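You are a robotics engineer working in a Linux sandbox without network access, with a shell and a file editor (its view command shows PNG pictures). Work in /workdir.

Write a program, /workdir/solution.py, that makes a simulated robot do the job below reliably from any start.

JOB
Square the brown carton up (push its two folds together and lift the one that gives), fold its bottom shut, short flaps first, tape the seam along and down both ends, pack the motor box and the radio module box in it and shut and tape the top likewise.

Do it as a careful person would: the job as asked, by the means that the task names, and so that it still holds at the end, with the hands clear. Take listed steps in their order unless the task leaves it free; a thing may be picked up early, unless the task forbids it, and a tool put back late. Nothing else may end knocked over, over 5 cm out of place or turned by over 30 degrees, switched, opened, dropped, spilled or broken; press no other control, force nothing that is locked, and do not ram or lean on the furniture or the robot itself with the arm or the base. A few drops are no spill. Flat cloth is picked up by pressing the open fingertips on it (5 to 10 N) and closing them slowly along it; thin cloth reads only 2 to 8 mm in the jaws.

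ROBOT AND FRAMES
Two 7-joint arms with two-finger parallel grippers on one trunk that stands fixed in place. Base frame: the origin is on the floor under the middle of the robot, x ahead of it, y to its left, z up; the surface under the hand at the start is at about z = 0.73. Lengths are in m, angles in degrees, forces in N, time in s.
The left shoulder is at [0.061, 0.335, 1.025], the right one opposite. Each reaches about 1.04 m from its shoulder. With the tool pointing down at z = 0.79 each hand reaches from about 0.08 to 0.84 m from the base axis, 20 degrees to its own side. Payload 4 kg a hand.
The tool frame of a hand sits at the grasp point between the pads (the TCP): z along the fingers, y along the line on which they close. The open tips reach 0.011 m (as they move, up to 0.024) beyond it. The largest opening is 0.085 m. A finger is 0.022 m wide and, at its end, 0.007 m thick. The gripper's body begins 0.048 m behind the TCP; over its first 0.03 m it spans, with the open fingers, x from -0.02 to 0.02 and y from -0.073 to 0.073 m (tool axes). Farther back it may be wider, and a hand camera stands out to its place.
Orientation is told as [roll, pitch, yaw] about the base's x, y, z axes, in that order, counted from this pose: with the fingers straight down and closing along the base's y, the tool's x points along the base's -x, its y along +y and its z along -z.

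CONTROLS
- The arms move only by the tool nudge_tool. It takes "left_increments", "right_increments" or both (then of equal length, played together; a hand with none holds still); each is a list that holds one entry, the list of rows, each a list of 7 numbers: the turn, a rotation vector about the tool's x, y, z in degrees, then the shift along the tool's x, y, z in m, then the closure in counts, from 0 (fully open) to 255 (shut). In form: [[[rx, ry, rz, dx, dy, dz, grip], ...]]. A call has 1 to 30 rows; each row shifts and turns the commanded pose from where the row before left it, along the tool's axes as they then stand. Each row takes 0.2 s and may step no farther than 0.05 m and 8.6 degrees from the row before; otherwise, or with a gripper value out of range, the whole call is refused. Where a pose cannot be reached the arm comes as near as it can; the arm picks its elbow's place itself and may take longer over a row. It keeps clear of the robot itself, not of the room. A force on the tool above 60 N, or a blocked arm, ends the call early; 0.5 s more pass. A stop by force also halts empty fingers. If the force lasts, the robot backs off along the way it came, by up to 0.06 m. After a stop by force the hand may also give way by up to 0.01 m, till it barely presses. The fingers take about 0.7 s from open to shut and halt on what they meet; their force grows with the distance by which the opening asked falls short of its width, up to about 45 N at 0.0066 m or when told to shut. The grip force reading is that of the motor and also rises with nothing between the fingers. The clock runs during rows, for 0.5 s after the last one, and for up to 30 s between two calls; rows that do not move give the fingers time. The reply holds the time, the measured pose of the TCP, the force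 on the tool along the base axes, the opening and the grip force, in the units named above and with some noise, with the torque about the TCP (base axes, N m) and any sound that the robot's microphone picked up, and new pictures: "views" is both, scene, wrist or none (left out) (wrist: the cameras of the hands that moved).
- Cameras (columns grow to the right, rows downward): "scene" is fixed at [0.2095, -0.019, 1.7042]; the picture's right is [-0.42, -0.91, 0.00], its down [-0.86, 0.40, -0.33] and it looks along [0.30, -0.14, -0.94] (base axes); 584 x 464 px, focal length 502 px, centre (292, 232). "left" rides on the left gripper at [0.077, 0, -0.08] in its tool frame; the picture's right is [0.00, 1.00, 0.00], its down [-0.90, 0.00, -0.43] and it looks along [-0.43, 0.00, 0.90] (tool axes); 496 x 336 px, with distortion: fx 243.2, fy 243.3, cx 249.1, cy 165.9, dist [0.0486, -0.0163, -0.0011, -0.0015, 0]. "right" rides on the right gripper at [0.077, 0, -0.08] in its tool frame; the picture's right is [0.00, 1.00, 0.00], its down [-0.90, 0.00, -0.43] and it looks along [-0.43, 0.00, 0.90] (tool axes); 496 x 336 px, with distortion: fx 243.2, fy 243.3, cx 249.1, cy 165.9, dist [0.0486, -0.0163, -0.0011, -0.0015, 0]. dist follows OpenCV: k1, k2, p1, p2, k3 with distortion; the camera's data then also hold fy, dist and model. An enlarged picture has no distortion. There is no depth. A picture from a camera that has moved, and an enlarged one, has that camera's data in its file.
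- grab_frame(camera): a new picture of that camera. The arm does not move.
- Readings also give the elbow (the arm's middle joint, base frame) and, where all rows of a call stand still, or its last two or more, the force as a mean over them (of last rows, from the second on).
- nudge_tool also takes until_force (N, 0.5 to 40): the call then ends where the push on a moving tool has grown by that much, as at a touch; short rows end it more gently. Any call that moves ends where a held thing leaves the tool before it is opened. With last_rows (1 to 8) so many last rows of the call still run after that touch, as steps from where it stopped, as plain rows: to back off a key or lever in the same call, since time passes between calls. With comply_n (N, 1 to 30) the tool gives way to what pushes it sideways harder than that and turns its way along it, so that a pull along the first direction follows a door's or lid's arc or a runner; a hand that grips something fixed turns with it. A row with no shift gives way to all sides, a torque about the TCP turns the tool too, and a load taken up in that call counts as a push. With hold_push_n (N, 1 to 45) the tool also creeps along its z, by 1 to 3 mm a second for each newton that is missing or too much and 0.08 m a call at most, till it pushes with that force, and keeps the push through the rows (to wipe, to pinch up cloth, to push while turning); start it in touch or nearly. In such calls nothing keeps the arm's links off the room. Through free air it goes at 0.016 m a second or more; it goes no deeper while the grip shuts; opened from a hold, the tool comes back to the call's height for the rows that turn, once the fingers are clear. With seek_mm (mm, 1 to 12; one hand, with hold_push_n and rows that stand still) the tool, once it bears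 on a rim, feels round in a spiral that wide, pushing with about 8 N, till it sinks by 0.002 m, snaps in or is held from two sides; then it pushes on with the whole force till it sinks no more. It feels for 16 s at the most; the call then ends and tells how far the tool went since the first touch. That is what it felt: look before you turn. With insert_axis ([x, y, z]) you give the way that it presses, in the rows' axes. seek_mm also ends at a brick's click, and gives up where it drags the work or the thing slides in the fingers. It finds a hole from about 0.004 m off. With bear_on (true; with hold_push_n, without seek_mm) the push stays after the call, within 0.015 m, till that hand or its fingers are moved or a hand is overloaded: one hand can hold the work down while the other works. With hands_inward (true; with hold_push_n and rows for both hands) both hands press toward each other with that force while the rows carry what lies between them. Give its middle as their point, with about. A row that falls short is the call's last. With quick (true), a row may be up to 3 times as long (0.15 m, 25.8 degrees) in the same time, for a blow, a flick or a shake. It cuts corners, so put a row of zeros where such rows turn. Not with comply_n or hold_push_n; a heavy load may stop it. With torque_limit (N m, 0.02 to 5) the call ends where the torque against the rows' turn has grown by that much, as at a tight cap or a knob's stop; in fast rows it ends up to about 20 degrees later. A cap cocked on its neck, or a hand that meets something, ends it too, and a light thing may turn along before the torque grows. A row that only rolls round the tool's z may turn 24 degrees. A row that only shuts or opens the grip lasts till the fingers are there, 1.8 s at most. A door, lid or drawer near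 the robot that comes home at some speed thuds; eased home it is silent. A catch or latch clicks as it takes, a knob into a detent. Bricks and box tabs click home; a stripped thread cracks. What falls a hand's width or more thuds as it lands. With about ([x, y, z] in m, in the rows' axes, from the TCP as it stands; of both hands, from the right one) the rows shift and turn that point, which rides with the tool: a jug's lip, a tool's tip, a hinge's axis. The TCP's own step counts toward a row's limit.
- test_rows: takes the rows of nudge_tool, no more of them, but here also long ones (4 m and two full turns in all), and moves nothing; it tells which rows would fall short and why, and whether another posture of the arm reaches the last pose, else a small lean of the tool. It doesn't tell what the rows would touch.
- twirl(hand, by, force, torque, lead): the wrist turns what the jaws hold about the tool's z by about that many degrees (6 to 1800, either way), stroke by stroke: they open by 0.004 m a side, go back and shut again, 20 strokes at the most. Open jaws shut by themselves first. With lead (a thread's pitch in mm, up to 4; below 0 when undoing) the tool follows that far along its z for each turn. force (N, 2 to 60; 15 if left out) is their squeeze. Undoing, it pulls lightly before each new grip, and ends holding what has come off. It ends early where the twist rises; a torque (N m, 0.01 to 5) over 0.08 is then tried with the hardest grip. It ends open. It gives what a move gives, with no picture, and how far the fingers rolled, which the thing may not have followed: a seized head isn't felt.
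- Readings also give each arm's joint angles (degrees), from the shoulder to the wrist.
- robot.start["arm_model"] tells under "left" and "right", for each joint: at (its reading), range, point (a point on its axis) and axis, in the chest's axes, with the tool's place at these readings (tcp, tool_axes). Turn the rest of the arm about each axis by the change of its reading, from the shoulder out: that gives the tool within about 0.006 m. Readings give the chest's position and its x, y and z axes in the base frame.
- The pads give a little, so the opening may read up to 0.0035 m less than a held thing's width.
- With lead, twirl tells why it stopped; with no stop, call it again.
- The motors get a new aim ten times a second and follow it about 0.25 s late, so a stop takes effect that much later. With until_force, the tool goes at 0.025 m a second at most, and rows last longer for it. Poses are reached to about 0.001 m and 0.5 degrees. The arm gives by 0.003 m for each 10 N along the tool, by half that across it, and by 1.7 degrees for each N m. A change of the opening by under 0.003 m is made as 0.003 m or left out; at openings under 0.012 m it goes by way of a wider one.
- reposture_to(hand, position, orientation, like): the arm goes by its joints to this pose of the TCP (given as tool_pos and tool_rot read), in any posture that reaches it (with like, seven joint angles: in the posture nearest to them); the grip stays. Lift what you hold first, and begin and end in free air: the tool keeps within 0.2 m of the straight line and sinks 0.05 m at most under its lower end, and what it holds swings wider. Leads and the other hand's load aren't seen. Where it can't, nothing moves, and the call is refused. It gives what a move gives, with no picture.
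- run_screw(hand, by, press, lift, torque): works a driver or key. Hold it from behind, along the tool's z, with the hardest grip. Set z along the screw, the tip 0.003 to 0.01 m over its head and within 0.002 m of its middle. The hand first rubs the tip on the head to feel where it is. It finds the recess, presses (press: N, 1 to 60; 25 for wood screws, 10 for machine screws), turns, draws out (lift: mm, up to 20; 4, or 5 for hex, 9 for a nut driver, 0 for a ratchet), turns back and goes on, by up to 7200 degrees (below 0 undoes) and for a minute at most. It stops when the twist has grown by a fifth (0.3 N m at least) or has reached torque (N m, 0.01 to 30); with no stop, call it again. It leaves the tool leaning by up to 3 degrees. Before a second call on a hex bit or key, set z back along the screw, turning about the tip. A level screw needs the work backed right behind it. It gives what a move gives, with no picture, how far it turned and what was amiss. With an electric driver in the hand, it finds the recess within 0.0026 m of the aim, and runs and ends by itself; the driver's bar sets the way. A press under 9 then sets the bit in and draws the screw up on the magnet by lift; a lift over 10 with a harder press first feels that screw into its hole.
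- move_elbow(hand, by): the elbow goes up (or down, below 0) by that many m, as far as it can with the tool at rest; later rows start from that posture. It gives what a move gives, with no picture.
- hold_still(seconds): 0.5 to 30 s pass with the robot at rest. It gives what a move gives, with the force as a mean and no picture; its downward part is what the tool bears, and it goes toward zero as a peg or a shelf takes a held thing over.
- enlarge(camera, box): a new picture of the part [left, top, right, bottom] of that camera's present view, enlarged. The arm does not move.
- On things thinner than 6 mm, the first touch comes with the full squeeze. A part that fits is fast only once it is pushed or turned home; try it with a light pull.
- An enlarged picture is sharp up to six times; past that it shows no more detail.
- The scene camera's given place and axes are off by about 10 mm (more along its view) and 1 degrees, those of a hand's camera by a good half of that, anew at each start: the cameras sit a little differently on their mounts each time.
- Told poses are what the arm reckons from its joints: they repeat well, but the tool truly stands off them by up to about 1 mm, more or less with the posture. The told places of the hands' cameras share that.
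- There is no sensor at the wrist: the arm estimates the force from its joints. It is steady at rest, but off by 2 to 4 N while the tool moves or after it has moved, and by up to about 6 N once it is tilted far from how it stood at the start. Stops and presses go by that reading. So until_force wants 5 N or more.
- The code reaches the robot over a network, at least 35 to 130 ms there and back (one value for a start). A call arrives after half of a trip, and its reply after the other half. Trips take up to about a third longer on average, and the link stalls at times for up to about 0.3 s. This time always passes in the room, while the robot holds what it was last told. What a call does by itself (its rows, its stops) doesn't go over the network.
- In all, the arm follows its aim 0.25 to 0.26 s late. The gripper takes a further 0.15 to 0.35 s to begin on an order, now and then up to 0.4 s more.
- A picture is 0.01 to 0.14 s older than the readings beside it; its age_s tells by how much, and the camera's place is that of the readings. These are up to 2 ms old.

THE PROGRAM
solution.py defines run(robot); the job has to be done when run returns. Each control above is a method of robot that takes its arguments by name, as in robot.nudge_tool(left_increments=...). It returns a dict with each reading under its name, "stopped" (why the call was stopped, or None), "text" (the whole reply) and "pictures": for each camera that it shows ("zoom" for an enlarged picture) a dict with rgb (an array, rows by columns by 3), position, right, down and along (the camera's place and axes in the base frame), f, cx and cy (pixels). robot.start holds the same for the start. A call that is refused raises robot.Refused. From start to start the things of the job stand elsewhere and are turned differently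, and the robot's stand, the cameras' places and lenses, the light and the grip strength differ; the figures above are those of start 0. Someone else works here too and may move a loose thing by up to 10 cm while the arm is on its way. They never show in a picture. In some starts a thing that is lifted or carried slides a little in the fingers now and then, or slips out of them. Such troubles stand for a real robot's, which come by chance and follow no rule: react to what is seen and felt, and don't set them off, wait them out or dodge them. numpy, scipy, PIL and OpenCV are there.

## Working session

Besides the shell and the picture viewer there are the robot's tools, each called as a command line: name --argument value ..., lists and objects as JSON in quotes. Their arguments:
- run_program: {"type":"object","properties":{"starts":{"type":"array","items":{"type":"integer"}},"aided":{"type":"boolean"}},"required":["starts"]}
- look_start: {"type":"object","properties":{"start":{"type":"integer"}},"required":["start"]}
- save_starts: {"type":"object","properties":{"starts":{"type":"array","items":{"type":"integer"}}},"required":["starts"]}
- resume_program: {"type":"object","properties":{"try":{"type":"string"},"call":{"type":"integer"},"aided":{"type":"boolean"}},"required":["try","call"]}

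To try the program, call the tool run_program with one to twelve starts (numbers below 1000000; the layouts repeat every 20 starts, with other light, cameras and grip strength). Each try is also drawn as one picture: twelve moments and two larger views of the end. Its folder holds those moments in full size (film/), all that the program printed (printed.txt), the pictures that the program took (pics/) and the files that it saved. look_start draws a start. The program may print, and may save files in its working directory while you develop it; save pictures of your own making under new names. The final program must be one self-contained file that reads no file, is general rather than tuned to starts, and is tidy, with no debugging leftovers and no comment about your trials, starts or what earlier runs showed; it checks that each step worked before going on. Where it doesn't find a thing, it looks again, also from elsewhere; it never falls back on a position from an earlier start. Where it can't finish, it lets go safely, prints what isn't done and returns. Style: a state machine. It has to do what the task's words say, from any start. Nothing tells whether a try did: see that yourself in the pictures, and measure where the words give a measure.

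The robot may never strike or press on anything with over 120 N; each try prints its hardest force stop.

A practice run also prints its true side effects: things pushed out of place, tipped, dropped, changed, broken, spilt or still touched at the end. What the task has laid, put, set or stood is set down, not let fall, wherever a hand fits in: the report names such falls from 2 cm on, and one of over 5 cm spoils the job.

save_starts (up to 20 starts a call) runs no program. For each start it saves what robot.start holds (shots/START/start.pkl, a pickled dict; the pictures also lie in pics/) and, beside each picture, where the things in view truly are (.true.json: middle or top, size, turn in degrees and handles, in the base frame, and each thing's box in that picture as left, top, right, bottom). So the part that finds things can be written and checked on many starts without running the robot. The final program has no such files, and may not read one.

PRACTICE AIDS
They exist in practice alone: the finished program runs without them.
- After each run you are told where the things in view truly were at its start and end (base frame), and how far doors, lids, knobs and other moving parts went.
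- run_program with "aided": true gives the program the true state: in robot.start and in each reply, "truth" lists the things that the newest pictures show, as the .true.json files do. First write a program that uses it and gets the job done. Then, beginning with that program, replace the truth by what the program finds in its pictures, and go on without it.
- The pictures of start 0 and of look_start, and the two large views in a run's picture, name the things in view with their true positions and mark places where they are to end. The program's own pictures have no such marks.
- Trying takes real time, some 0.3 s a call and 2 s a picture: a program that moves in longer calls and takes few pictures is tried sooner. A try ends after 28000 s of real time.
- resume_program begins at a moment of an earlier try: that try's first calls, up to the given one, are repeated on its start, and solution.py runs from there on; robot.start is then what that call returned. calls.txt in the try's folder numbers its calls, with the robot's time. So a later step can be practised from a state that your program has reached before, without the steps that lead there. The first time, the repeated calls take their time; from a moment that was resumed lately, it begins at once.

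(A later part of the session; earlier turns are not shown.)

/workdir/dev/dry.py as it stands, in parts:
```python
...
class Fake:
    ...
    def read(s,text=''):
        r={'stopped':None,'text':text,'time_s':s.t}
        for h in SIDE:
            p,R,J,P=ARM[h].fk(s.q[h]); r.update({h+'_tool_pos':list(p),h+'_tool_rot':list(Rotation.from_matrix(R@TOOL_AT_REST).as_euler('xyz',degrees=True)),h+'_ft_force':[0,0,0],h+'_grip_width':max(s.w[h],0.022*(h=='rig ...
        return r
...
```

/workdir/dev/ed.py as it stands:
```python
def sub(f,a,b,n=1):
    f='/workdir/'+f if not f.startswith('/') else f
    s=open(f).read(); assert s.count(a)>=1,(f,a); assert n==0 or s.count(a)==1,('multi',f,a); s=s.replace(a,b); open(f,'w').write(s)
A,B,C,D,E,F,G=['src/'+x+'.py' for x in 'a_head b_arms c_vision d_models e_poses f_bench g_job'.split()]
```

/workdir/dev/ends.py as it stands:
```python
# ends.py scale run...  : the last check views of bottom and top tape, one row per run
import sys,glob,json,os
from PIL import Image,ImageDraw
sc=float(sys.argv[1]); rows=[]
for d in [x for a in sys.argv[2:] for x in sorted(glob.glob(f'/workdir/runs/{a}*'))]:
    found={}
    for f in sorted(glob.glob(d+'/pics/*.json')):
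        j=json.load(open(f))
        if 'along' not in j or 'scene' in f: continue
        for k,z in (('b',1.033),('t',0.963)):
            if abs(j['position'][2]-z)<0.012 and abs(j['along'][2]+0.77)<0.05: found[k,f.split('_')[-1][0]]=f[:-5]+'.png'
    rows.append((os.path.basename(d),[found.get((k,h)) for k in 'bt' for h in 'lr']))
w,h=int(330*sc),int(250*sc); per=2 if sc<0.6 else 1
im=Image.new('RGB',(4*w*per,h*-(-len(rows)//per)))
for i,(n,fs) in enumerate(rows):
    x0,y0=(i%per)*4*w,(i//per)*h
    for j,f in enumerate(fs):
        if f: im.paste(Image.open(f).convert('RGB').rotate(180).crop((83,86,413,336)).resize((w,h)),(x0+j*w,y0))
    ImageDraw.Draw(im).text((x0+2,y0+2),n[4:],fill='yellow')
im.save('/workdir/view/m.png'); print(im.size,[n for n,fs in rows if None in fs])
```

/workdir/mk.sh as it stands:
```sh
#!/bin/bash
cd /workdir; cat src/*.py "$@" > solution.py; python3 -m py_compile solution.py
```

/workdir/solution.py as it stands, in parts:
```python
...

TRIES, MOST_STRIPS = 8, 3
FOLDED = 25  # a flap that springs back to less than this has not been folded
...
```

View /workdir/view/m.png

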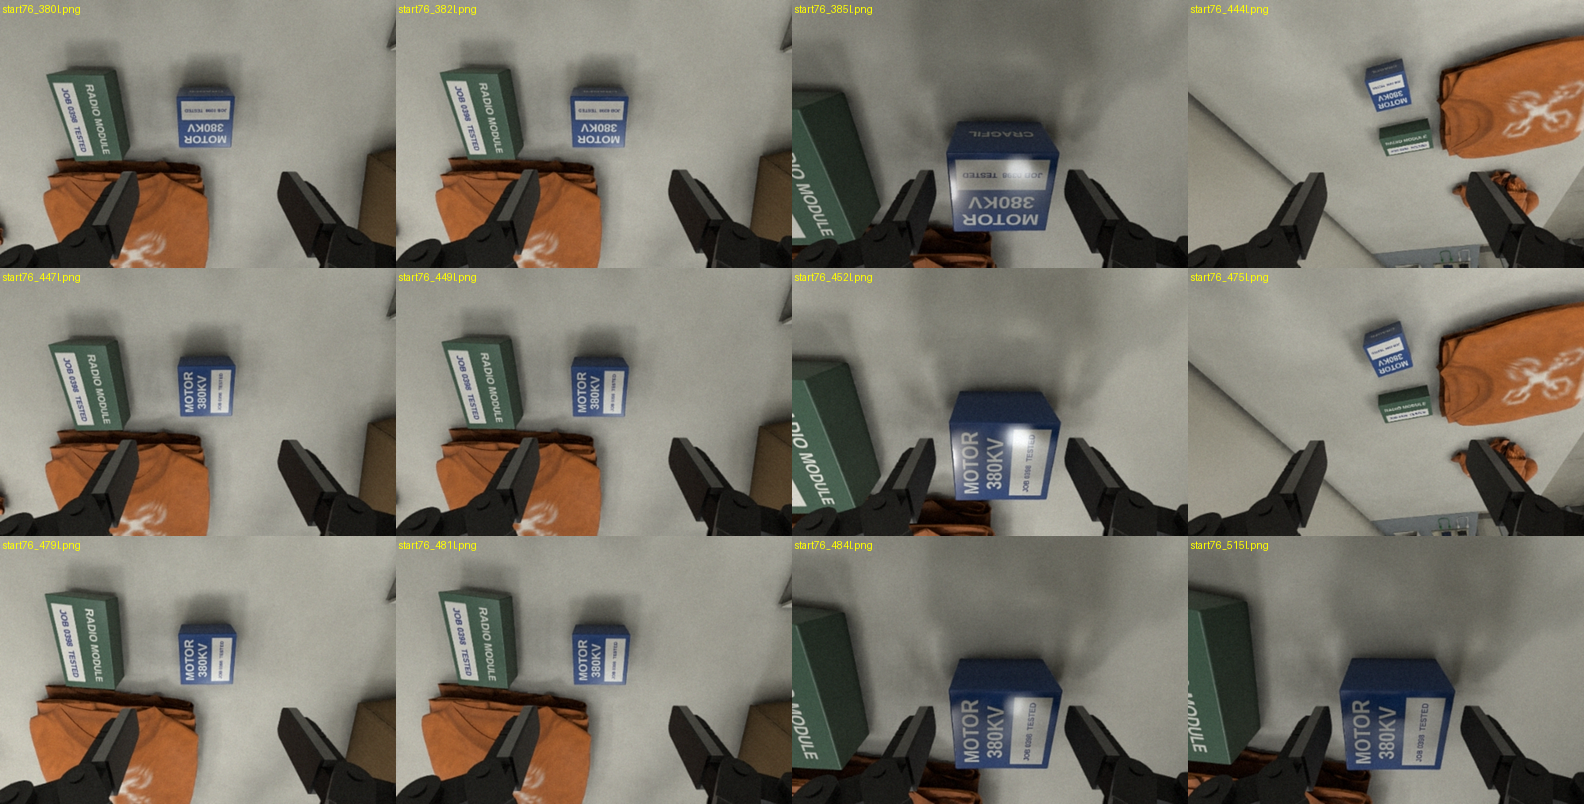

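```bash
cd /workdir && grep -B1 "slipped out of the fingers" runs/0[6-9]*/log.txt | grep " at \[" | sed -E 's/runs\///; s/\/log.txt-//; s/, [0-9]{3,4}\)/)/g; s/\[-?[0-9]+(, -?[0-9]+){6}\]//g; s/array//g' | cut -c1-200; grep -l "slipped out" runs/0[6-9]*/printed.txt; ls -d runs/0[6-9]* | wc -l; grep -n "def contents" -A22 src/d_models.py; grep -n "def box_kinds" -A12 src/d_models.py
```

```text
082_start25      at [('clear'), ('park_box'), ('put_down')] (([0.619, 0.336, 0.868]), ) (([ 0.45, -0.37,  1.06]), )
082_start39      at [('pack'), ('travel'), ('sweep')] (([0.555, 0.146, 0.972]), ) (([ 0.575, -0.191,  1.082]), )
084_start20      at [('clear'), ('pick_box'), ('rise')] (([0.69 , 0.033, 0.818]), ) (([ 0.449, -0.37 ,  1.059]), )
087_start38      at [('pack'), ('pick_box'), ('rise')] (([0.574, 0.453, 0.859]), ) (([ 0.585, -0.294,  1.083]), )
087_start50      at [('clear'), ('pick_box'), ('rise')] (([ 0.418, -0.02 ,  0.856]), ) (([ 0.45, -0.37,  1.06]), )
089_start48      at [('pack'), ('pick_box'), ('rise')] (([0.621, 0.45 , 0.86 ]), ) (([ 0.562, -0.336,  1.083]), )
089_start48      at [('pack'), ('pick_box'), ('rise')] (([0.622, 0.449, 0.859]), ) (([ 0.563, -0.335,  1.081]), )
093_start73      at [('pack'), ('travel'), ('sweep')] (([0.57 , 0.147, 0.97 ]), ) (([ 0.573, -0.185,  1.082]), )
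093_start76      at [('pack'), ('travel'), ('sweep')] (([0.619, 0.37 , 0.972]), ) (([ 0.575, -0.104,  1.082]), )
093_start76      at [('pack'), ('pick_box'), ('rise')] (([0.622, 0.371, 0.86 ]), ) (([ 0.575, -0.105,  1.083]), )
093_start76      at [('pack'), ('pick_box'), ('rise')] (([0.619, 0.368, 0.857]), ) (([ 0.574, -0.103,  1.082]), )
093_start78      at [('tape'), ('pick_gun'), ('_guide2')] (([0.449, 0.37 , 1.06 ]), ) (([ 0.381, -0.317,  0.819]), )
113
223:def contents(views, carton):
224-    """For each box that the views show in the open carton, its place along it."""
225-    places = {name: carton.local(patch.middle) for name, (colour, _) in BOXES.items() for view in views
226-              for patch in view.patches((colour,), TABLE + 0.04)[:1] if patch.area > 0.0008}
227-    return {name: along for name, (along, across, _) in places.items()
228-            if abs(along) < HALF_LENGTH and abs(across) < HALF_WIDTH}
229-
230-
231-def seam_of(top):
232-    return np.linspace(top.at(-0.09, 0), top.at(0.09, 0), 19)
233-
234-
235-def shows_tape(views, points):
236-    return np.mean([view.sample(view.mask(("tape", "roll", "orange")), view.project(points)) for view in views]) > 0.4
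237-
238-
239-def bare_share(views, points, normal, aside):
240-    """The share of these points on a face that look no redder or shinier than the card aside; nan if unseen."""
241-    gains = []
242-    for view in views:
243-        if unit(view.position - points.mean(axis=0)) @ normal > 0.12:
244-            pixels = view.project(points + np.outer([-1, -0.25, 0.25, 1], aside)[:, None])
245-            red, shine = (vec(-0.5, 0.5, 0.5, -0.5) @ view.sample(image, pixels)
108:def box_kinds(name):
109-    """The box on each of its faces, with its longer side along x."""
110-    colour, (length, width, height) = BOXES[name]
111-    sizes = dict.fromkeys([(length, width, height), (length, height, width), (width, height, length)])
112-    return [Kind(name, (colour,), lambda size=size: [block(size[2] / 2 * Z, *np.diag(size) / 2)])
113-            for size in sizes]
114-
115-
116-FLAT = Kind("flat carton", ("card",), flat_shape)
117-TUBE = Kind("opened carton", ("card",), tube_shape, (90,))
118-GUN = Kind("tape gun", ("red",), gun_shape, yaws=range(-180, 180, 5))
119-
120-
```

```bash
cd /workdir && python3 - <<'E'
exec(open('/workdir/dev/ed.py').read())
sub(G,'TRIES, MOST_STRIPS = 8, 3','TRIES, MOST_STRIPS = 12, 3')
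E
./mk.sh && grep -c "DEV HOOK" solution.py; wc -l solution.py; awk 'length>120' solution.py | wc -l; python3 -c "import solution" && cp -r src bak/src_094
```

```text
0
1765 solution.py
0
```

run_program --starts '[80,81,82,83,84,85,86,87,88,89]'

```text
start 80: the program ran to its end; ended at 1090 s after 656 calls; force stops 0; side effects: none; picture: runs/094_start80/film.png
truly, at the start (base frame, m): brown carton middle [0.425, -0.204, 0.732], turned -88.0 degrees; motor box middle [0.496, 0.079, 0.75], turned 68.0 degrees; brown carton inside top [0.383, -0.205, 0.803], turned -88.0 degrees; radio module box middle [0.693, 0.027, 0.746], turned 99.0 degrees; brown carton back wall middle [0.429, -0.344, 0.741], turned to 178.0 degrees (shut 90.0, open 0.0); brown carton back top flap middle [0.513, -0.342, 0.741], turned to 0.0 degrees (shut 90.0, open 0.0); brown carton back bottom flap middle [0.345, -0.346, 0.741], turned to 0.0 degrees (shut 90.0, open 0.0); brown carton left wall middle [0.424, -0.174, 0.738], turned to 2.0 degrees (shut 90.0, open 0.0); brown carton front top flap middle [0.509, -0.202, 0.732], turned to 0.0 degrees (shut 90.0, open 0.0); brown carton left top flap middle [0.504, -0.172, 0.738], turned to 0.0 degrees (shut 90.0, open 0.0); brown carton front bottom flap middle [0.341, -0.206, 0.732], turned to 0.0 degrees (shut 90.0, open 0.0); brown carton left bottom flap middle [0.345, -0.176, 0.738], turned to 0.0 degrees (shut 90.0, open 0.0); folded orange t-shirt middle [0.49, 0.268, 0.761], turned -89.0 degrees; red tape gun middle [0.511, -0.629, 0.759], turned 0.0 degrees
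truly, at the end (base frame, m): brown carton middle [0.511, -0.058, 0.78], turned 6.0 degrees; brown carton back top flap middle [0.523, -0.165, 0.828], turned to 90.1 degrees (shut 90.0, open 0.0); folded orange t-shirt middle [0.49, 0.268, 0.761], turned -89.0 degrees; brown carton left top flap middle [0.453, -0.136, 0.824], turned to 89.9 degrees (shut 90.0, open 0.0); brown carton back wall middle [0.527, -0.2, 0.78], turned to 90.5 degrees (shut 90.0, open 0.0); folded orange t-shirt middle [0.493, 0.272, 0.74], turned -91.0 degrees; brown carton left wall middle [0.418, -0.139, 0.78], turned to 89.5 degrees (shut 90.0, open 0.0); brown carton front top flap middle [0.515, -0.093, 0.828], turned to 90.3 degrees (shut 90.0, open 0.0); brown carton right top flap middle [0.585, -0.123, 0.824], turned to 89.9 degrees (shut 90.0, open 0.0); red tape gun middle [0.506, -0.63, 0.759], turned -1.0 degrees; brown carton right wall middle [0.62, -0.119, 0.78], turned to 89.5 degrees (shut 90.0, open 0.0)
truly, parts that move: brown carton back wall turns from 90 (shut) to 0 (open) degrees: 178 at the start, 45 to 178 on the way, 90.5 at the end; brown carton back top flap turns from 90 (shut) to 0 (open) degrees: 0 at the start, -0.4 to 90.3 on the way, 90.1 at the end; brown carton back bottom flap turns from 90 (shut) to 0 (open) degrees: 0 at the start, 0 to 90.3 on the way, 90 at the end; brown carton left wall turns from 90 (shut) to 0 (open) degrees: 2 at the start, 2 to 135 on the way, 89.5 at the end; brown carton front top flap turns from 90 (shut) to 0 (open) degrees: 0 at the start, -0.1 to 90.3 on the way, 90.3 at the end; brown carton left top flap turns from 90 (shut) to 0 (open) degrees: 0 at the start, 0 to 116 on the way, 89.9 at the end; brown carton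 front bottom flap turns from 90 (shut) to 0 (open) degrees: 0 at the start, 0 to 90.3 on the way, 90 at the end; brown carton left bottom flap turns from 90 (shut) to 0 (open) degrees: 0 at the start, 0 to 108.3 on the way, 89.7 at the end
find the things
move the boxes out of the way
lay the flat carton ready
square the carton up
stand the carton bottom up
square the carton up
stand the carton bottom up
stand the carton bottom up
fold the short flaps
fold the long flaps
tape the seam
put the tape gun back
check the tape
turn the carton upright
turn the carton upright
pack the boxes
setback: a thing slipped out of the fingers
pack the boxes
pack the boxes
pack the boxes
fold the short flaps
fold the long flaps
tape the seam
put the tape gun back
check the tape
the carton is packed and taped

start 81: the program ran to its end; ended at 1121 s after 648 calls; force stops 0; side effects: none; picture: runs/094_start81/film.png
truly, at the start (base frame, m): brown carton middle [0.312, -0.16, 0.732], turned -69.0 degrees; motor box middle [0.538, 0.138, 0.75], turned -90.0 degrees; brown carton inside top [0.273, -0.176, 0.803], turned -69.0 degrees; radio module box middle [0.466, -0.011, 0.746], turned 156.0 degrees; brown carton back top flap middle [0.441, -0.26, 0.741], turned to 0.0 degrees (shut 90.0, open 0.0); brown carton back wall middle [0.363, -0.291, 0.741], turned to 178.0 degrees (shut 90.0, open 0.0); carton leaflet middle [0.718, -0.246, 0.863], turned -97.0 degrees; red tape gun middle [0.393, -0.533, 0.759], turned 20.0 degrees; brown carton back bottom flap middle [0.285, -0.321, 0.741], turned to 0.0 degrees (shut 90.0, open 0.0); brown carton left top flap middle [0.376, -0.103, 0.738], turned to 0.0 degrees (shut 90.0, open 0.0); brown carton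 front top flap middle [0.39, -0.13, 0.732], turned to 0.0 degrees (shut 90.0, open 0.0); brown carton left wall middle [0.301, -0.132, 0.738], turned to 2.0 degrees (shut 90.0, open 0.0); brown carton left bottom flap middle [0.227, -0.161, 0.738], turned to 0.0 degrees (shut 90.0, open 0.0); brown carton front bottom flap middle [0.234, -0.191, 0.732], turned to 0.0 degrees (shut 90.0, open 0.0); folded orange t-shirt middle [0.39, 0.318, 0.761], turned -89.0 degrees; folded orange t-shirt middle [0.393, 0.322, 0.74], turned -91.0 degrees
truly, at the end (base frame, m): brown carton middle [0.418, -0.029, 0.78], turned 15.0 degrees; folded orange t-shirt middle [0.39, 0.318, 0.761], turned -89.0 degrees; folded orange t-shirt middle [0.393, 0.322, 0.74], turned -91.0 degrees; brown carton back top flap middle [0.447, -0.133, 0.828], turned to 90.1 degrees (shut 90.0, open 0.0); red tape gun middle [0.389, -0.533, 0.759], turned 20.0 degrees; brown carton back wall middle [0.456, -0.167, 0.78], turned to 90.4 degrees (shut 90.0, open 0.0); brown carton left top flap middle [0.373, -0.115, 0.824], turned to 89.9 degrees (shut 90.0, open 0.0); brown carton right top flap middle [0.501, -0.081, 0.824], turned to 89.9 degrees (shut 90.0, open 0.0); carton leaflet middle [0.718, -0.246, 0.863], turned -97.0 degrees; brown carton front top flap middle [0.428, -0.063, 0.828], turned to 90.3 degrees (shut 90.0, open 0.0); brown carton left wall middle [0.339, -0.124, 0.78], turned to 89.6 degrees (shut 90.0, open 0.0); brown carton right wall middle [0.536, -0.072, 0.78], turned to 89.6 degrees (shut 90.0, open 0.0)
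truly, parts that move: brown carton back top flap turns from 90 (shut) to 0 (open) degrees: 0 at the start, -1 to 90.3 on the way, 90.1 at the end; brown carton back wall turns from 90 (shut) to 0 (open) degrees: 178 at the start, 45 to 178 on the way, 90.4 at the end; brown carton back bottom flap turns from 90 (shut) to 0 (open) degrees: 0 at the start, 0 to 90.3 on the way, 90 at the end; brown carton left top flap turns from 90 (shut) to 0 (open) degrees: 0 at the start, 0 to 117.4 on the way, 89.9 at the end; brown carton front top flap turns from 90 (shut) to 0 (open) degrees: 0 at the start, -0.4 to 90.3 on the way, 90.3 at the end; brown carton left wall turns from 90 (shut) to 0 (open) degrees: 2 at the start, 2 to 135 on the way, 89.6 at the end; brown carton left bottom flap turns from 90 (shut) to 0 (open) degrees: 0 at the start, 0 to 114 on the way, 89.7 at the end; brown carton front bottom flap turns from 90 (shut) to 0 (open) degrees: 0 at the start, 0 to 90.3 on the way, 90 at the end
find the things
move the boxes out of the way
lay the flat carton ready
square the carton up
stand the carton bottom up
stand the carton bottom up
fold the short flaps
fold the long flaps
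fold the short flaps
fold the long flaps
tape the seam
put the tape gun back
check the tape
turn the carton upright
turn the carton upright
pack the boxes
pack the boxes
pack the boxes
fold the short flaps
fold the long flaps
fold the short flaps
fold the long flaps
tape the seam
put the tape gun back
check the tape
the carton is packed and taped

start 82: the program ran to its end; ended at 1111 s after 639 calls; force stops 0; side effects: none; picture: runs/094_start82/film.png
truly, at the start (base frame, m): brown carton middle [0.482, -0.204, 0.732], turned -78.0 degrees; motor box middle [0.486, 0.175, 0.75], turned 149.0 degrees; brown carton inside top [0.441, -0.213, 0.803], turned -78.0 degrees; radio module box middle [0.508, 0.011, 0.746], turned 150.0 degrees; brown carton back wall middle [0.511, -0.341, 0.741], turned to 178.0 degrees (shut 90.0, open 0.0); brown carton back top flap middle [0.593, -0.324, 0.741], turned to 0.0 degrees (shut 90.0, open 0.0); brown carton back bottom flap middle [0.429, -0.358, 0.741], turned to 0.0 degrees (shut 90.0, open 0.0); red tape gun middle [0.538, -0.5, 0.759], turned 3.0 degrees; brown carton front top flap middle [0.564, -0.187, 0.732], turned to 0.0 degrees (shut 90.0, open 0.0); brown carton left wall middle [0.476, -0.174, 0.738], turned to 2.0 degrees (shut 90.0, open 0.0); brown carton front bottom flap middle [0.4, -0.221, 0.732], turned to 0.0 degrees (shut 90.0, open 0.0); brown carton left top flap middle [0.554, -0.158, 0.738], turned to 0.0 degrees (shut 90.0, open 0.0); brown carton left bottom flap middle [0.398, -0.191, 0.738], turned to 0.0 degrees (shut 90.0, open 0.0); carton leaflet middle [0.851, -0.214, 0.863], turned -83.0 degrees; folded orange t-shirt middle [0.54, 0.368, 0.761],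 turned -89.0 degrees
truly, at the end (base frame, m): brown carton middle [0.477, 0.054, 0.78], turned 16.0 degrees; folded orange t-shirt middle [0.54, 0.368, 0.761], turned -89.0 degrees; folded orange t-shirt middle [0.543, 0.372, 0.74], turned -91.0 degrees; red tape gun middle [0.544, -0.495, 0.759], turned 3.0 degrees; brown carton back top flap middle [0.509, -0.049, 0.828], turned to 90.1 degrees (shut 90.0, open 0.0); brown carton back wall middle [0.519, -0.083, 0.78], turned to 90.9 degrees (shut 90.0, open 0.0); brown carton left top flap middle [0.435, -0.033, 0.824], turned to 89.9 degrees (shut 90.0, open 0.0); brown carton front top flap middle [0.487, 0.02, 0.828], turned to 90.2 degrees (shut 90.0, open 0.0); brown carton left wall middle [0.401, -0.044, 0.78], turned to 89.1 degrees (shut 90.0, open 0.0); brown carton right top flap middle [0.562, 0.003, 0.824], turned to 89.9 degrees (shut 90.0, open 0.0)
truly, parts that move: brown carton back wall turns from 90 (shut) to 0 (open) degrees: 178 at the start, 45 to 178 on the way, 90.9 at the end; brown carton back top flap turns from 90 (shut) to 0 (open) degrees: 0 at the start, 0 to 90.4 on the way, 90.1 at the end; brown carton back bottom flap turns from 90 (shut) to 0 (open) degrees: 0 at the start, 0 to 90.3 on the way, 90 at the end; brown carton front top flap turns from 90 (shut) to 0 (open) degrees: 0 at the start, -0.6 to 90.3 on the way, 90.2 at the end; brown carton left wall turns from 90 (shut) to 0 (open) degrees: 2 at the start, 2 to 135 on the way, 89.1 at the end; brown carton front bottom flap turns from 90 (shut) to 0 (open) degrees: 0 at the start, 0 to 90.3 on the way, 90 at the end; brown carton left top flap turns from 90 (shut) to 0 (open) degrees: 0 at the start, 0 to 113.5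 on the way, 89.9 at the end; brown carton left bottom flap turns from 90 (shut) to 0 (open) degrees: 0 at the start, 0 to 110.7 on the way, 89.7 at the end
find the things
move the boxes out of the way
lay the flat carton ready
square the carton up
stand the carton bottom up
stand the carton bottom up
fold the short flaps
fold the long flaps
tape the seam
put the tape gun back
check the tape
turn the carton upright
turn the carton upright
pack the boxes
pack the boxes
setback: the radio module box has moved
pack the boxes
pack the boxes
pack the boxes
fold the short flaps
fold the long flaps
tape the seam
put the tape gun back
check the tape
the carton is packed and taped

start 83: the program ran to its end; ended at 1020 s after 601 calls; force stops 0; side effects: none; picture: runs/094_start83/film.png
truly, at the start (base frame, m): brown carton middle [0.364, -0.21, 0.732], turned -61.0 degrees; motor box middle [0.369, 0.031, 0.75], turned 178.0 degrees; brown carton inside top [0.327, -0.231, 0.803], turned -61.0 degrees; radio module box middle [0.475, 0.052, 0.746], turned 81.0 degrees; red tape gun middle [0.478, -0.52, 0.759], turned 22.0 degrees; brown carton right wall middle [0.447, -0.359, 0.734], turned to 2.0 degrees (shut 90.0, open 0.0); brown carton right bottom flap middle [0.378, -0.398, 0.734], turned to -0.0 degrees (shut 90.0, open 0.0); brown carton right top flap middle [0.517, -0.319, 0.734], turned to -0.0 degrees (shut 90.0, open 0.0); brown carton back wall middle [0.433, -0.332, 0.741], turned to 178.0 degrees (shut 90.0, open 0.0); brown carton back bottom flap middle [0.36, -0.373, 0.741], turned to 0.0 degrees (shut 90.0, open 0.0); brown carton back top flap middle [0.506, -0.291, 0.741], turned to 0.0 degrees (shut 90.0, open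 0.0); brown carton left top flap middle [0.418, -0.145, 0.738], turned to 0.0 degrees (shut 90.0, open 0.0); brown carton left wall middle [0.349, -0.184, 0.738], turned to 2.0 degrees (shut 90.0, open 0.0); brown carton front top flap middle [0.437, -0.169, 0.732], turned to 0.0 degrees (shut 90.0, open 0.0); folded orange t-shirt middle [0.39, 0.318, 0.761], turned -89.0 degrees; brown carton left bottom flap middle [0.279, -0.224, 0.738], turned to 0.0 degrees (shut 90.0, open 0.0)
truly, at the end (base frame, m): brown carton middle [0.44, -0.06, 0.78], turned 14.0 degrees; brown carton back top flap middle [0.47, -0.164, 0.828], turned to 90.1 degrees (shut 90.0, open 0.0); brown carton back wall middle [0.478, -0.198, 0.78], turned to 91.1 degrees (shut 90.0, open 0.0); brown carton left top flap middle [0.395, -0.145, 0.824], turned to 89.9 degrees (shut 90.0, open 0.0); red tape gun middle [0.471, -0.518, 0.759], turned 21.0 degrees; brown carton right top flap middle [0.524, -0.113, 0.824], turned to 89.9 degrees (shut 90.0, open 0.0); brown carton front top flap middle [0.449, -0.094, 0.828], turned to 90.3 degrees (shut 90.0, open 0.0); brown carton left wall middle [0.361, -0.154, 0.78], turned to 88.9 degrees (shut 90.0, open 0.0); brown carton right wall middle [0.558, -0.104, 0.78], turned to 88.9 degrees (shut 90.0, open 0.0); brown carton front bottom flap middle [0.449, -0.094, 0.732], turned to 90.0 degrees (shut 90.0, open 0.0); carton leaflet middle [0.723, -0.108, 0.863], turned -100.0 degrees
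truly, parts that move: brown carton right wall turns from 90 (shut) to 0 (open) degrees: 2 at the start, 2 to 135 on the way, 88.9 at the end; brown carton right bottom flap turns from 90 (shut) to 0 (open) degrees: -0 at the start, -0 to 118.8 on the way, 89.7 at the end; brown carton right top flap turns from 90 (shut) to 0 (open) degrees: -0 at the start, -0 to 112.9 on the way, 89.9 at the end; brown carton back wall turns from 90 (shut) to 0 (open) degrees: 178 at the start, 45 to 178 on the way, 91.1 at the end; brown carton back bottom flap turns from 90 (shut) to 0 (open) degrees: 0 at the start, 0 to 90.3 on the way, 90 at the end; brown carton back top flap turns from 90 (shut) to 0 (open) degrees: 0 at the start, -0.2 to 90.3 on the way, 90.1 at the end; brown carton left top flap turns from 90 (shut) to 0 (open) degrees: 0 at the start, 0 to 114.8 on the way, 89.9 at the end; brown carton left wall turns from 90 (shut) to 0 (open) degrees: 2 at the start, 2 to 135 on the way, 88.9 at the end
find the things
move the boxes out of the way
lay the flat carton ready
square the carton up
stand the carton bottom up
stand the carton bottom up
fold the short flaps
fold the long flaps
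tape the seam
put the tape gun back
check the tape
turn the carton upright
turn the carton upright
pack the boxes
pack the boxes
pack the boxes
fold the short flaps
fold the long flaps
tape the seam
put the tape gun back
check the tape
the carton is packed and taped

start 84: the program ran to its end; ended at 974 s after 571 calls; force stops 0; side effects: none; picture: runs/094_start84/film.png
truly, at the start (base frame, m): brown carton middle [0.507, -0.187, 0.732], turned -113.0 degrees; motor box middle [0.402, 0.012, 0.75], turned 140.0 degrees; brown carton inside top [0.468, -0.17, 0.803], turned -113.0 degrees; radio module box middle [0.572, 0.041, 0.746], turned -52.0 degrees; brown carton back top flap middle [0.53, -0.348, 0.741], turned to 0.0 degrees (shut 90.0, open 0.0); brown carton back wall middle [0.453, -0.316, 0.741], turned to 178.0 degrees (shut 90.0, open 0.0); brown carton front top flap middle [0.584, -0.219, 0.732], turned to 0.0 degrees (shut 90.0, open 0.0); brown carton left top flap middle [0.592, -0.19, 0.738], turned to 0.0 degrees (shut 90.0, open 0.0); brown carton left wall middle [0.519, -0.159, 0.738], turned to 2.0 degrees (shut 90.0, open 0.0); brown carton back bottom flap middle [0.376, -0.283, 0.741], turned to 0.0 degrees (shut 90.0, open 0.0); carton leaflet middle [0.794, -0.288, 0.863], turned -84.0 degrees; red tape gun middle [0.493, -0.527, 0.759], turned -4.0 degrees; brown carton front bottom flap middle [0.43, -0.154, 0.732], turned to 0.0 degrees (shut 90.0, open 0.0); brown carton left bottom flap middle [0.445, -0.128, 0.738], turned to 0.0 degrees (shut 90.0, open 0.0); folded orange t-shirt middle [0.44, 0.318, 0.761], turned -89.0 degrees; folded orange t-shirt middle [0.443, 0.322, 0.74], turned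 -91.0 degrees
truly, at the end (base frame, m): brown carton middle [0.482, 0.003, 0.78], turned 13.0 degrees; folded orange t-shirt middle [0.44, 0.318, 0.761], turned -89.0 degrees; folded orange t-shirt middle [0.443, 0.322, 0.74], turned -91.0 degrees; red tape gun middle [0.495, -0.523, 0.759], turned -4.0 degrees; brown carton back top flap middle [0.506, -0.102, 0.828], turned to 90.1 degrees (shut 90.0, open 0.0); brown carton back wall middle [0.514, -0.137, 0.78], turned to 90.5 degrees (shut 90.0, open 0.0); brown carton left top flap middle [0.433, -0.082, 0.824], turned to 89.9 degrees (shut 90.0, open 0.0); brown carton left wall middle [0.399, -0.09, 0.78], turned to 89.5 degrees (shut 90.0, open 0.0); brown carton right top flap middle [0.563, -0.053, 0.824], turned to 89.9 degrees (shut 90.0, open 0.0); brown carton front top flap middle [0.49, -0.032, 0.828], turned to 90.3 degrees (shut 90.0, open 0.0); carton leaflet middle [0.794, -0.288, 0.863], turned -84.0 degrees
truly, parts that move: brown carton back top flap turns from 90 (shut) to 0 (open) degrees: 0 at the start, 0 to 90.3 on the way, 90.1 at the end; brown carton back wall turns from 90 (shut) to 0 (open) degrees: 178 at the start, 45 to 178 on the way, 90.5 at the end; brown carton front top flap turns from 90 (shut) to 0 (open) degrees: 0 at the start, -0.4 to 90.4 on the way, 90.3 at the end; brown carton left top flap turns from 90 (shut) to 0 (open) degrees: 0 at the start, 0 to 115.7 on the way, 89.9 at the end; brown carton left wall turns from 90 (shut) to 0 (open) degrees: 2 at the start, 2 to 135 on the way, 89.5 at the end; brown carton back bottom flap turns from 90 (shut) to 0 (open) degrees: 0 at the start, 0 to 90.3 on the way, 90 at the end; brown carton front bottom flap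 turns from 90 (shut) to 0 (open) degrees: 0 at the start, 0 to 90.3 on the way, 90 at the end; brown carton left bottom flap turns from 90 (shut) to 0 (open) degrees: 0 at the start, 0 to 111.8 on the way, 89.7 at the end
find the things
move the boxes out of the way
lay the flat carton ready
square the carton up
stand the carton bottom up
stand the carton bottom up
fold the short flaps
fold the long flaps
tape the seam
put the tape gun back
check the tape
turn the carton upright
turn the carton upright
pack the boxes
pack the boxes
pack the boxes
fold the short flaps
fold the long flaps
tape the seam
put the tape gun back
check the tape
the carton is packed and taped

start 85: the program ran to its end; ended at 1011 s after 587 calls; force stops 0; side effects: none; picture: runs/094_start85/film.png
truly, at the start (base frame, m): brown carton middle [0.5, -0.119, 0.732], turned -77.0 degrees; motor box middle [0.599, 0.222, 0.75], turned 98.0 degrees; brown carton inside top [0.459, -0.129, 0.803], turned -77.0 degrees; radio module box middle [0.47, 0.084, 0.746], turned -9.0 degrees; brown carton back wall middle [0.533, -0.255, 0.741], turned to 178.0 degrees (shut 90.0, open 0.0); brown carton back bottom flap middle [0.451, -0.274, 0.741], turned to 0.0 degrees (shut 90.0, open 0.0); brown carton back top flap middle [0.614, -0.235, 0.741], turned to 0.0 degrees (shut 90.0, open 0.0); red tape gun middle [0.461, -0.476, 0.759], turned 23.0 degrees; folded orange t-shirt middle [0.44, 0.418, 0.761], turned -89.0 degrees; folded orange t-shirt middle [0.443, 0.422, 0.74], turned -91.0 degrees; carton leaflet middle [0.745, -0.115, 0.863], turned -80.0 degrees; brown carton front bottom flap middle [0.418, -0.138, 0.732], turned to 0.0 degrees (shut 90.0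, open 0.0); brown carton front top flap middle [0.582, -0.099, 0.732], turned to 0.0 degrees (shut 90.0, open 0.0); brown carton left wall middle [0.493, -0.089, 0.738], turned to 2.0 degrees (shut 90.0, open 0.0); brown carton left bottom flap middle [0.415, -0.108, 0.738], turned to 0.0 degrees (shut 90.0, open 0.0); brown carton left top flap middle [0.571, -0.071, 0.738], turned to 0.0 degrees (shut 90.0, open 0.0)
truly, at the end (base frame, m): brown carton middle [0.446, 0.031, 0.78], turned 18.0 degrees; folded orange t-shirt middle [0.44, 0.418, 0.761], turned -89.0 degrees; red tape gun middle [0.46, -0.476, 0.759], turned 23.0 degrees; folded orange t-shirt middle [0.443, 0.422, 0.74], turned -91.0 degrees; brown carton back top flap middle [0.48, -0.071, 0.828], turned to 90.1 degrees (shut 90.0, open 0.0); brown carton back wall middle [0.491, -0.105, 0.78], turned to 90.5 degrees (shut 90.0, open 0.0); brown carton left top flap middle [0.405, -0.057, 0.824], turned to 89.9 degrees (shut 90.0, open 0.0); brown carton left wall middle [0.371, -0.068, 0.78], turned to 89.5 degrees (shut 90.0, open 0.0); brown carton right top flap middle [0.531, -0.017, 0.824], turned to 89.9 degrees (shut 90.0, open 0.0); brown carton front top flap middle [0.457, -0.003, 0.828], turned to 90.3 degrees (shut 90.0, open 0.0)
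truly, parts that move: brown carton back wall turns from 90 (shut) to 0 (open) degrees: 178 at the start, 45 to 178 on the way, 90.5 at the end; brown carton back bottom flap turns from 90 (shut) to 0 (open) degrees: 0 at the start, 0 to 90.3 on the way, 90 at the end; brown carton back top flap turns from 90 (shut) to 0 (open) degrees: 0 at the start, 0 to 90.3 on the way, 90.1 at the end; brown carton front bottom flap turns from 90 (shut) to 0 (open) degrees: 0 at the start, 0 to 90.3 on the way, 90 at the end; brown carton front top flap turns from 90 (shut) to 0 (open) degrees: 0 at the start, -1.2 to 90.3 on the way, 90.3 at the end; brown carton left wall turns from 90 (shut) to 0 (open) degrees: 2 at the start, 2 to 135 on the way, 89.5 at the end; brown carton left bottom flap turns from 90 (shut) to 0 (open) degrees: 0 at the start, 0 to 116 on the way, 89.7 at the end; brown carton left top flap turns from 90 (shut) to 0 (open) degrees: 0 at the start, 0 to 117.3 on the way, 89.9 at the end
find the things
move the boxes out of the way
setback: the motor box has moved
move the boxes out of the way
lay the flat carton ready
square the carton up
stand the carton bottom up
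stand the carton bottom up
fold the short flaps
fold the long flaps
tape the seam
put the tape gun back
check the tape
turn the carton upright
turn the carton upright
pack the boxes
pack the boxes
pack the boxes
fold the short flaps
fold the long flaps
tape the seam
put the tape gun back
check the tape
the carton is packed and taped

start 86: the program ran to its end; ended at 992 s after 556 calls; force stops 0; side effects: none; picture: runs/094_start86/film.png
truly, at the start (base frame, m): brown carton middle [0.479, -0.089, 0.732], turned -132.0 degrees; motor box middle [0.322, 0.106, 0.75], turned 63.0 degrees; brown carton inside top [0.447, -0.061, 0.803], turned -132.0 degrees; radio module box middle [0.477, 0.125, 0.746], turned 143.0 degrees; brown carton back top flap middle [0.448, -0.249, 0.741], turned to 0.0 degrees (shut 90.0, open 0.0); brown carton back wall middle [0.385, -0.193, 0.741], turned to 178.0 degrees (shut 90.0, open 0.0); brown carton front top flap middle [0.541, -0.144, 0.732], turned to 0.0 degrees (shut 90.0, open 0.0); brown carton left top flap middle [0.558, -0.119, 0.738], turned to 0.0 degrees (shut 90.0, open 0.0); red tape gun middle [0.462, -0.431, 0.759], turned 30.0 degrees; brown carton left wall middle [0.499, -0.066, 0.738], turned to 2.0 degrees (shut 90.0, open 0.0); brown carton back bottom flap middle [0.323, -0.137, 0.741], turned to 0.0 degrees (shut 90.0, open 0.0); brown carton right bottom flap middle [0.306, -0.162, 0.734], turned to -0.0 degrees (shut 90.0, open 0.0); carton leaflet middle [0.766, -0.161, 0.863], turned -88.0 degrees; folded orange t-shirt middle [0.39, 0.418, 0.761], turned -89.0 degrees; brown carton front bottom flap middle [0.416, -0.033, 0.732], turned to 0.0 degrees (shut 90.0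, open 0.0); brown carton left bottom flap middle [0.439, -0.013, 0.738], turned to 0.0 degrees (shut 90.0, open 0.0)
truly, at the end (base frame, m): brown carton middle [0.443, 0.071, 0.78], turned 18.0 degrees; red tape gun middle [0.463, -0.431, 0.759], turned 29.0 degrees; folded orange t-shirt middle [0.39, 0.418, 0.761], turned -89.0 degrees; brown carton front top flap middle [0.454, 0.037, 0.828], turned to 90.3 degrees (shut 90.0, open 0.0); brown carton back top flap middle [0.477, -0.032, 0.828], turned to 90.1 degrees (shut 90.0, open 0.0); brown carton back wall middle [0.488, -0.066, 0.78], turned to 90.5 degrees (shut 90.0, open 0.0); brown carton right top flap middle [0.529, 0.022, 0.824], turned to 89.9 degrees (shut 90.0, open 0.0); brown carton left top flap middle [0.402, -0.017, 0.824], turned to 89.9 degrees (shut 90.0, open 0.0); carton leaflet middle [0.766, -0.161, 0.863], turned -88.0 degrees; brown carton left wall middle [0.369, -0.029, 0.78], turned to 89.5 degrees (shut 90.0, open 0.0)
truly, parts that move: brown carton back top flap turns from 90 (shut) to 0 (open) degrees: 0 at the start, -1.2 to 90.3 on the way, 90.1 at the end; brown carton back wall turns from 90 (shut) to 0 (open) degrees: 178 at the start, 45 to 178 on the way, 90.5 at the end; brown carton front top flap turns from 90 (shut) to 0 (open) degrees: 0 at the start, -0.1 to 90.3 on the way, 90.3 at the end; brown carton left top flap turns from 90 (shut) to 0 (open) degrees: 0 at the start, 0 to 117.2 on the way, 89.9 at the end; brown carton left wall turns from 90 (shut) to 0 (open) degrees: 2 at the start, 2 to 135 on the way, 89.5 at the end; brown carton back bottom flap turns from 90 (shut) to 0 (open) degrees: 0 at the start, 0 to 90.3 on the way, 90 at the end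; brown carton right bottom flap turns from 90 (shut) to 0 (open) degrees: -0 at the start, -0 to 114.8 on the way, 89.7 at the end; brown carton front bottom flap turns from 90 (shut) to 0 (open) degrees: 0 at the start, 0 to 90.3 on the way, 90 at the end
find the things
move the boxes out of the way
lay the flat carton ready
square the carton up
stand the carton bottom up
stand the carton bottom up
fold the short flaps
fold the long flaps
tape the seam
put the tape gun back
check the tape
turn the carton upright
turn the carton upright
pack the boxes
pack the boxes
pack the boxes
fold the short flaps
fold the long flaps
tape the seam
put the tape gun back
check the tape
the carton is packed and taped

start 87: the program ran to its end; ended at 1247 s after 697 calls; force stops 0; side effects: none; picture: runs/094_start87/film.png
truly, at the start (base frame, m): brown carton middle [0.328, -0.105, 0.732], turned -97.0 degrees; motor box middle [0.464, 0.113, 0.75], turned 70.0 degrees; brown carton inside top [0.286, -0.1, 0.803], turned -97.0 degrees; radio module box middle [0.311, 0.097, 0.746], turned -174.0 degrees; carton leaflet middle [0.645, -0.132, 0.863], turned -89.0 degrees; brown carton back top flap middle [0.395, -0.254, 0.741], turned to 0.0 degrees (shut 90.0, open 0.0); brown carton front top flap middle [0.411, -0.115, 0.732], turned to 0.0 degrees (shut 90.0, open 0.0); folded orange t-shirt middle [0.39, 0.418, 0.761], turned -89.0 degrees; brown carton left top flap middle [0.411, -0.085, 0.738], turned to 0.0 degrees (shut 90.0, open 0.0); brown carton back wall middle [0.311, -0.244, 0.741], turned to 178.0 degrees (shut 90.0, open 0.0); folded orange t-shirt middle [0.393, 0.422, 0.74], turned -91.0 degrees; brown carton left wall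 middle [0.332, -0.075, 0.738], turned to 2.0 degrees (shut 90.0, open 0.0); red tape gun middle [0.518, -0.494, 0.759], turned -7.0 degrees; brown carton back bottom flap middle [0.228, -0.234, 0.741], turned to 0.0 degrees (shut 90.0, open 0.0); brown carton left bottom flap middle [0.252, -0.066, 0.738], turned to 0.0 degrees (shut 90.0, open 0.0); brown carton front bottom flap middle [0.245, -0.095, 0.732], turned to 0.0 degrees (shut 90.0, open 0.0)
truly, at the end (base frame, m): brown carton middle [0.421, 0.243, 0.78], turned 5.0 degrees; brown carton front top flap middle [0.424, 0.208, 0.828], turned to 90.3 degrees (shut 90.0, open 0.0); brown carton right top flap middle [0.494, 0.177, 0.824], turned to 89.9 degrees (shut 90.0, open 0.0); folded orange t-shirt middle [0.39, 0.418, 0.761], turned -89.0 degrees; brown carton left top flap middle [0.362, 0.167, 0.824], turned to 89.9 degrees (shut 90.0, open 0.0); folded orange t-shirt middle [0.393, 0.422, 0.74], turned -91.0 degrees; brown carton back top flap middle [0.432, 0.136, 0.828], turned to 89.9 degrees (shut 90.0, open 0.0); red tape gun middle [0.525, -0.491, 0.759], turned -7.0 degrees; brown carton right wall middle [0.53, 0.18, 0.78], turned to 89.2 degrees (shut 90.0, open 0.0); brown carton front bottom flap middle [0.424, 0.208, 0.732], turned to 90.0 degrees (shut 90.0, open 0.0); brown carton left wall middle [0.326, 0.164, 0.78], turned to 89.2 degrees (shut 90.0, open 0.0); brown carton back wall middle [0.434, 0.1, 0.78], turned to 90.8 degrees (shut 90.0, open 0.0); carton leaflet middle [0.648, -0.131, 0.863], turned -88.0 degrees
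truly, parts that move: brown carton back top flap turns from 90 (shut) to 0 (open) degrees: 0 at the start, -1.4 to 90.3 on the way, 89.9 at the end; brown carton front top flap turns from 90 (shut) to 0 (open) degrees: 0 at the start, 0 to 90.4 on the way, 90.3 at the end; brown carton left top flap turns from 90 (shut) to 0 (open) degrees: 0 at the start, 0 to 115.9 on the way, 89.9 at the end; brown carton back wall turns from 90 (shut) to 0 (open) degrees: 178 at the start, 45 to 178 on the way, 90.8 at the end; brown carton left wall turns from 90 (shut) to 0 (open) degrees: 2 at the start, 2 to 135 on the way, 89.2 at the end; brown carton back bottom flap turns from 90 (shut) to 0 (open) degrees: 0 at the start, 0 to 90.3 on the way, 90 at the end; brown carton left bottom flap turns from 90 (shut) to 0 (open) degrees: 0 at the start, 0 to 111.6 on the way, 89.7 at the end; brown carton front bottom flap turns from 90 (shut) to 0 (open) degrees: 0 at the start, 0 to 90.3 on the way, 90 at the end
find the things
move the boxes out of the way
lay the flat carton ready
square the carton up
stand the carton bottom up
stand the carton bottom up
fold the short flaps
fold the long flaps
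tape the seam
put the tape gun back
check the tape
turn the carton upright
turn the carton upright
pack the boxes
pack the boxes
pack the boxes
fold the short flaps
fold the long flaps
tape the seam
setback: the tape did not take hold
tape the seam
put the tape gun back
check the tape
the carton is packed and taped

start 88: the program ran to its end; ended at 1083 s after 636 calls; force stops 0; side effects: none; picture: runs/094_start88/film.png
truly, at the start (base frame, m): brown carton middle [0.369, -0.286, 0.732], turned -56.0 degrees; motor box middle [0.313, -0.011, 0.75], turned 163.0 degrees; brown carton inside top [0.334, -0.31, 0.803], turned -56.0 degrees; radio module box middle [0.475, 0.04, 0.746], turned 114.0 degrees; red tape gun middle [0.519, -0.647, 0.759], turned -4.0 degrees; brown carton back bottom flap middle [0.378, -0.449, 0.741], turned to 0.0 degrees (shut 90.0, open 0.0); brown carton back wall middle [0.447, -0.402, 0.741], turned to 178.0 degrees (shut 90.0, open 0.0); brown carton back top flap middle [0.517, -0.355, 0.741], turned to 0.0 degrees (shut 90.0, open 0.0); brown carton front bottom flap middle [0.299, -0.333, 0.732], turned to 0.0 degrees (shut 90.0, open 0.0); brown carton left top flap middle [0.418, -0.216, 0.738], turned to 0.0 degrees (shut 90.0, open 0.0); brown carton left bottom flap middle [0.286, -0.306, 0.738], turned to 0.0 degrees (shut 90.0, open 0.0); brown carton front top flap middle [0.438, -0.239, 0.732], turned to 0.0 degrees (shut 90.0, open 0.0); brown carton left wall middle [0.352, -0.261, 0.738], turned to 2.0 degrees (shut 90.0, open 0.0); folded orange t-shirt middle [0.44, 0.268, 0.761], turned -89.0 degrees; folded orange t-shirt middle [0.443, 0.272, 0.74], turned -91.0 degrees
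truly, at the end (base frame, m): brown carton middle [0.424, -0.041, 0.78], turned 16.0 degrees; folded orange t-shirt middle [0.44, 0.268, 0.761], turned -89.0 degrees; brown carton back top flap middle [0.457, -0.144, 0.828], turned to 90.1 degrees (shut 90.0, open 0.0); folded orange t-shirt middle [0.443, 0.272, 0.74], turned -91.0 degrees; brown carton back wall middle [0.467, -0.178, 0.78], turned to 91.4 degrees (shut 90.0, open 0.0); brown carton left top flap middle [0.382, -0.127, 0.824], turned to 89.9 degrees (shut 90.0, open 0.0); brown carton right top flap middle [0.509, -0.092, 0.824], turned to 89.9 degrees (shut 90.0, open 0.0); brown carton front top flap middle [0.434, -0.075, 0.828], turned to 90.3 degrees (shut 90.0, open 0.0); brown carton left wall middle [0.348, -0.138, 0.78], turned to 88.6 degrees (shut 90.0, open 0.0); carton leaflet middle [0.729, -0.196, 0.863], turned -93.0 degrees; brown carton right wall middle [0.544, -0.081, 0.78], turned to 88.6 degrees (shut 90.0, open 0.0); red tape gun middle [0.519, -0.646, 0.759], turned -5.0 degrees
truly, parts that move: brown carton back bottom flap turns from 90 (shut) to 0 (open) degrees: 0 at the start, 0 to 90.3 on the way, 90 at the end; brown carton back wall turns from 90 (shut) to 0 (open) degrees: 178 at the start, 45 to 178 on the way, 91.4 at the end; brown carton back top flap turns from 90 (shut) to 0 (open) degrees: 0 at the start, -0.5 to 90.3 on the way, 90.1 at the end; brown carton front bottom flap turns from 90 (shut) to 0 (open) degrees: 0 at the start, 0 to 90.3 on the way, 90 at the end; brown carton left top flap turns from 90 (shut) to 0 (open) degrees: 0 at the start, 0 to 114.8 on the way, 89.9 at the end; brown carton left bottom flap turns from 90 (shut) to 0 (open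) degrees: 0 at the start, 0 to 112.5 on the way, 89.7 at the end; brown carton front top flap turns from 90 (shut) to 0 (open) degrees: 0 at the start, 0 to 90.3 on the way, 90.3 at the end; brown carton left wall turns from 90 (shut) to 0 (open) degrees: 2 at the start, 2 to 135 on the way, 88.6 at the end
find the things
move the boxes out of the way
lay the flat carton ready
square the carton up
stand the carton bottom up
stand the carton bottom up
fold the short flaps
fold the long flaps
tape the seam
put the tape gun back
check the tape
turn the carton upright
turn the carton upright
pack the boxes
setback: the motor box has moved
pack the boxes
pack the boxes
pack the boxes
fold the short flaps
fold the long flaps
tape the seam
put the tape gun back
check the tape
the carton is packed and taped

start 89: the program ran to its end; ended at 972 s after 566 calls; force stops 0; side effects: none; picture: runs/094_start89/film.png
truly, at the start (base frame, m): brown carton middle [0.475, 0.038, 0.732], turned -99.0 degrees; motor box middle [0.573, 0.195, 0.75], turned -92.0 degrees; brown carton inside top [0.434, 0.045, 0.803], turned -99.0 degrees; radio module box middle [0.465, 0.263, 0.746], turned -168.0 degrees; folded orange t-shirt middle [0.54, 0.468, 0.761], turned -89.0 degrees; brown carton back bottom flap middle [0.369, -0.086, 0.741], turned to 0.0 degrees (shut 90.0, open 0.0); folded orange t-shirt middle [0.543, 0.472, 0.74], turned -91.0 degrees; brown carton back wall middle [0.452, -0.1, 0.741], turned to 178.0 degrees (shut 90.0, open 0.0); brown carton right bottom flap middle [0.368, -0.117, 0.734], turned to -0.0 degrees (shut 90.0, open 0.0); brown carton front bottom flap middle [0.392, 0.052, 0.732], turned to 0.0 degrees (shut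 90.0, open 0.0); brown carton left bottom flap middle [0.401, 0.081, 0.738], turned to 0.0 degrees (shut 90.0, open 0.0); brown carton left wall middle [0.48, 0.068, 0.738], turned to 2.0 degrees (shut 90.0, open 0.0); brown carton back top flap middle [0.535, -0.114, 0.741], turned to 0.0 degrees (shut 90.0, open 0.0); brown carton front top flap middle [0.558, 0.024, 0.732], turned to 0.0 degrees (shut 90.0, open 0.0); brown carton left top flap middle [0.559, 0.054, 0.738], turned to 0.0 degrees (shut 90.0, open 0.0)
truly, at the end (base frame, m): brown carton middle [0.472, 0.132, 0.78], turned 14.0 degrees; folded orange t-shirt middle [0.54, 0.468, 0.761], turned -89.0 degrees; red tape gun middle [0.576, -0.447, 0.759], turned 9.0 degrees; folded orange t-shirt middle [0.543, 0.472, 0.74], turned -91.0 degrees; brown carton front top flap middle [0.481, 0.097, 0.828], turned to 90.3 degrees (shut 90.0, open 0.0); brown carton right top flap middle [0.555, 0.079, 0.824], turned to 90.0 degrees (shut 90.0, open 0.0); brown carton left top flap middle [0.427, 0.046, 0.824], turned to 89.9 degrees (shut 90.0, open 0.0); brown carton back top flap middle [0.5, 0.028, 0.828], turned to 90.0 degrees (shut 90.0, open 0.0); brown carton right wall middle [0.589, 0.088, 0.78], turned to 89.6 degrees (shut 90.0, open 0.0); brown carton front bottom flap middle [0.481, 0.097, 0.732], turned to 90.0 degrees (shut 90.0, open 0.0); brown carton left wall middle [0.392, 0.037, 0.78], turned to 89.6 degrees (shut 90.0, open 0.0)
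truly, parts that move: brown carton back bottom flap turns from 90 (shut) to 0 (open) degrees: 0 at the start, -1.5 to 90.1 on the way, 90 at the end; brown carton back wall turns from 90 (shut) to 0 (open) degrees: 178 at the start, 45 to 178 on the way, 90.4 at the end; brown carton right bottom flap turns from 90 (shut) to 0 (open) degrees: -0 at the start, -0 to 114.6 on the way, 89.7 at the end; brown carton front bottom flap turns from 90 (shut) to 0 (open) degrees: 0 at the start, -1.6 to 90.3 on the way, 90 at the end; brown carton left bottom flap turns from 90 (shut) to 0 (open) degrees: 0 at the start, 0 to 112.5 on the way, 89.7 at the end; brown carton left wall turns from 90 (shut) to 0 (open) degrees: 2 at the start, 2 to 135 on the way, 89.6 at the end; brown carton back top flap turns from 90 (shut) to 0 (open) degrees: 0 at the start, -1.4 to 90.3 on the way, 90 at the end; brown carton front top flap turns from 90 (shut) to 0 (open) degrees: 0 at the start, -0.1 to 90.3 on the way, 90.3 at the end
find the things
move the boxes out of the way
lay the flat carton ready
square the carton up
stand the carton bottom up
stand the carton bottom up
fold the short flaps
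fold the long flaps
tape the seam
put the tape gun back
check the tape
turn the carton upright
turn the carton upright
pack the boxes
pack the boxes
pack the boxes
fold the short flaps
fold the long flaps
tape the seam
put the tape gun back
check the tape
the carton is packed and taped
```

```bash
cd /workdir && python3 dev/ends.py 0.55 094
```

```text
(1448, 685) ['094_start80']
```

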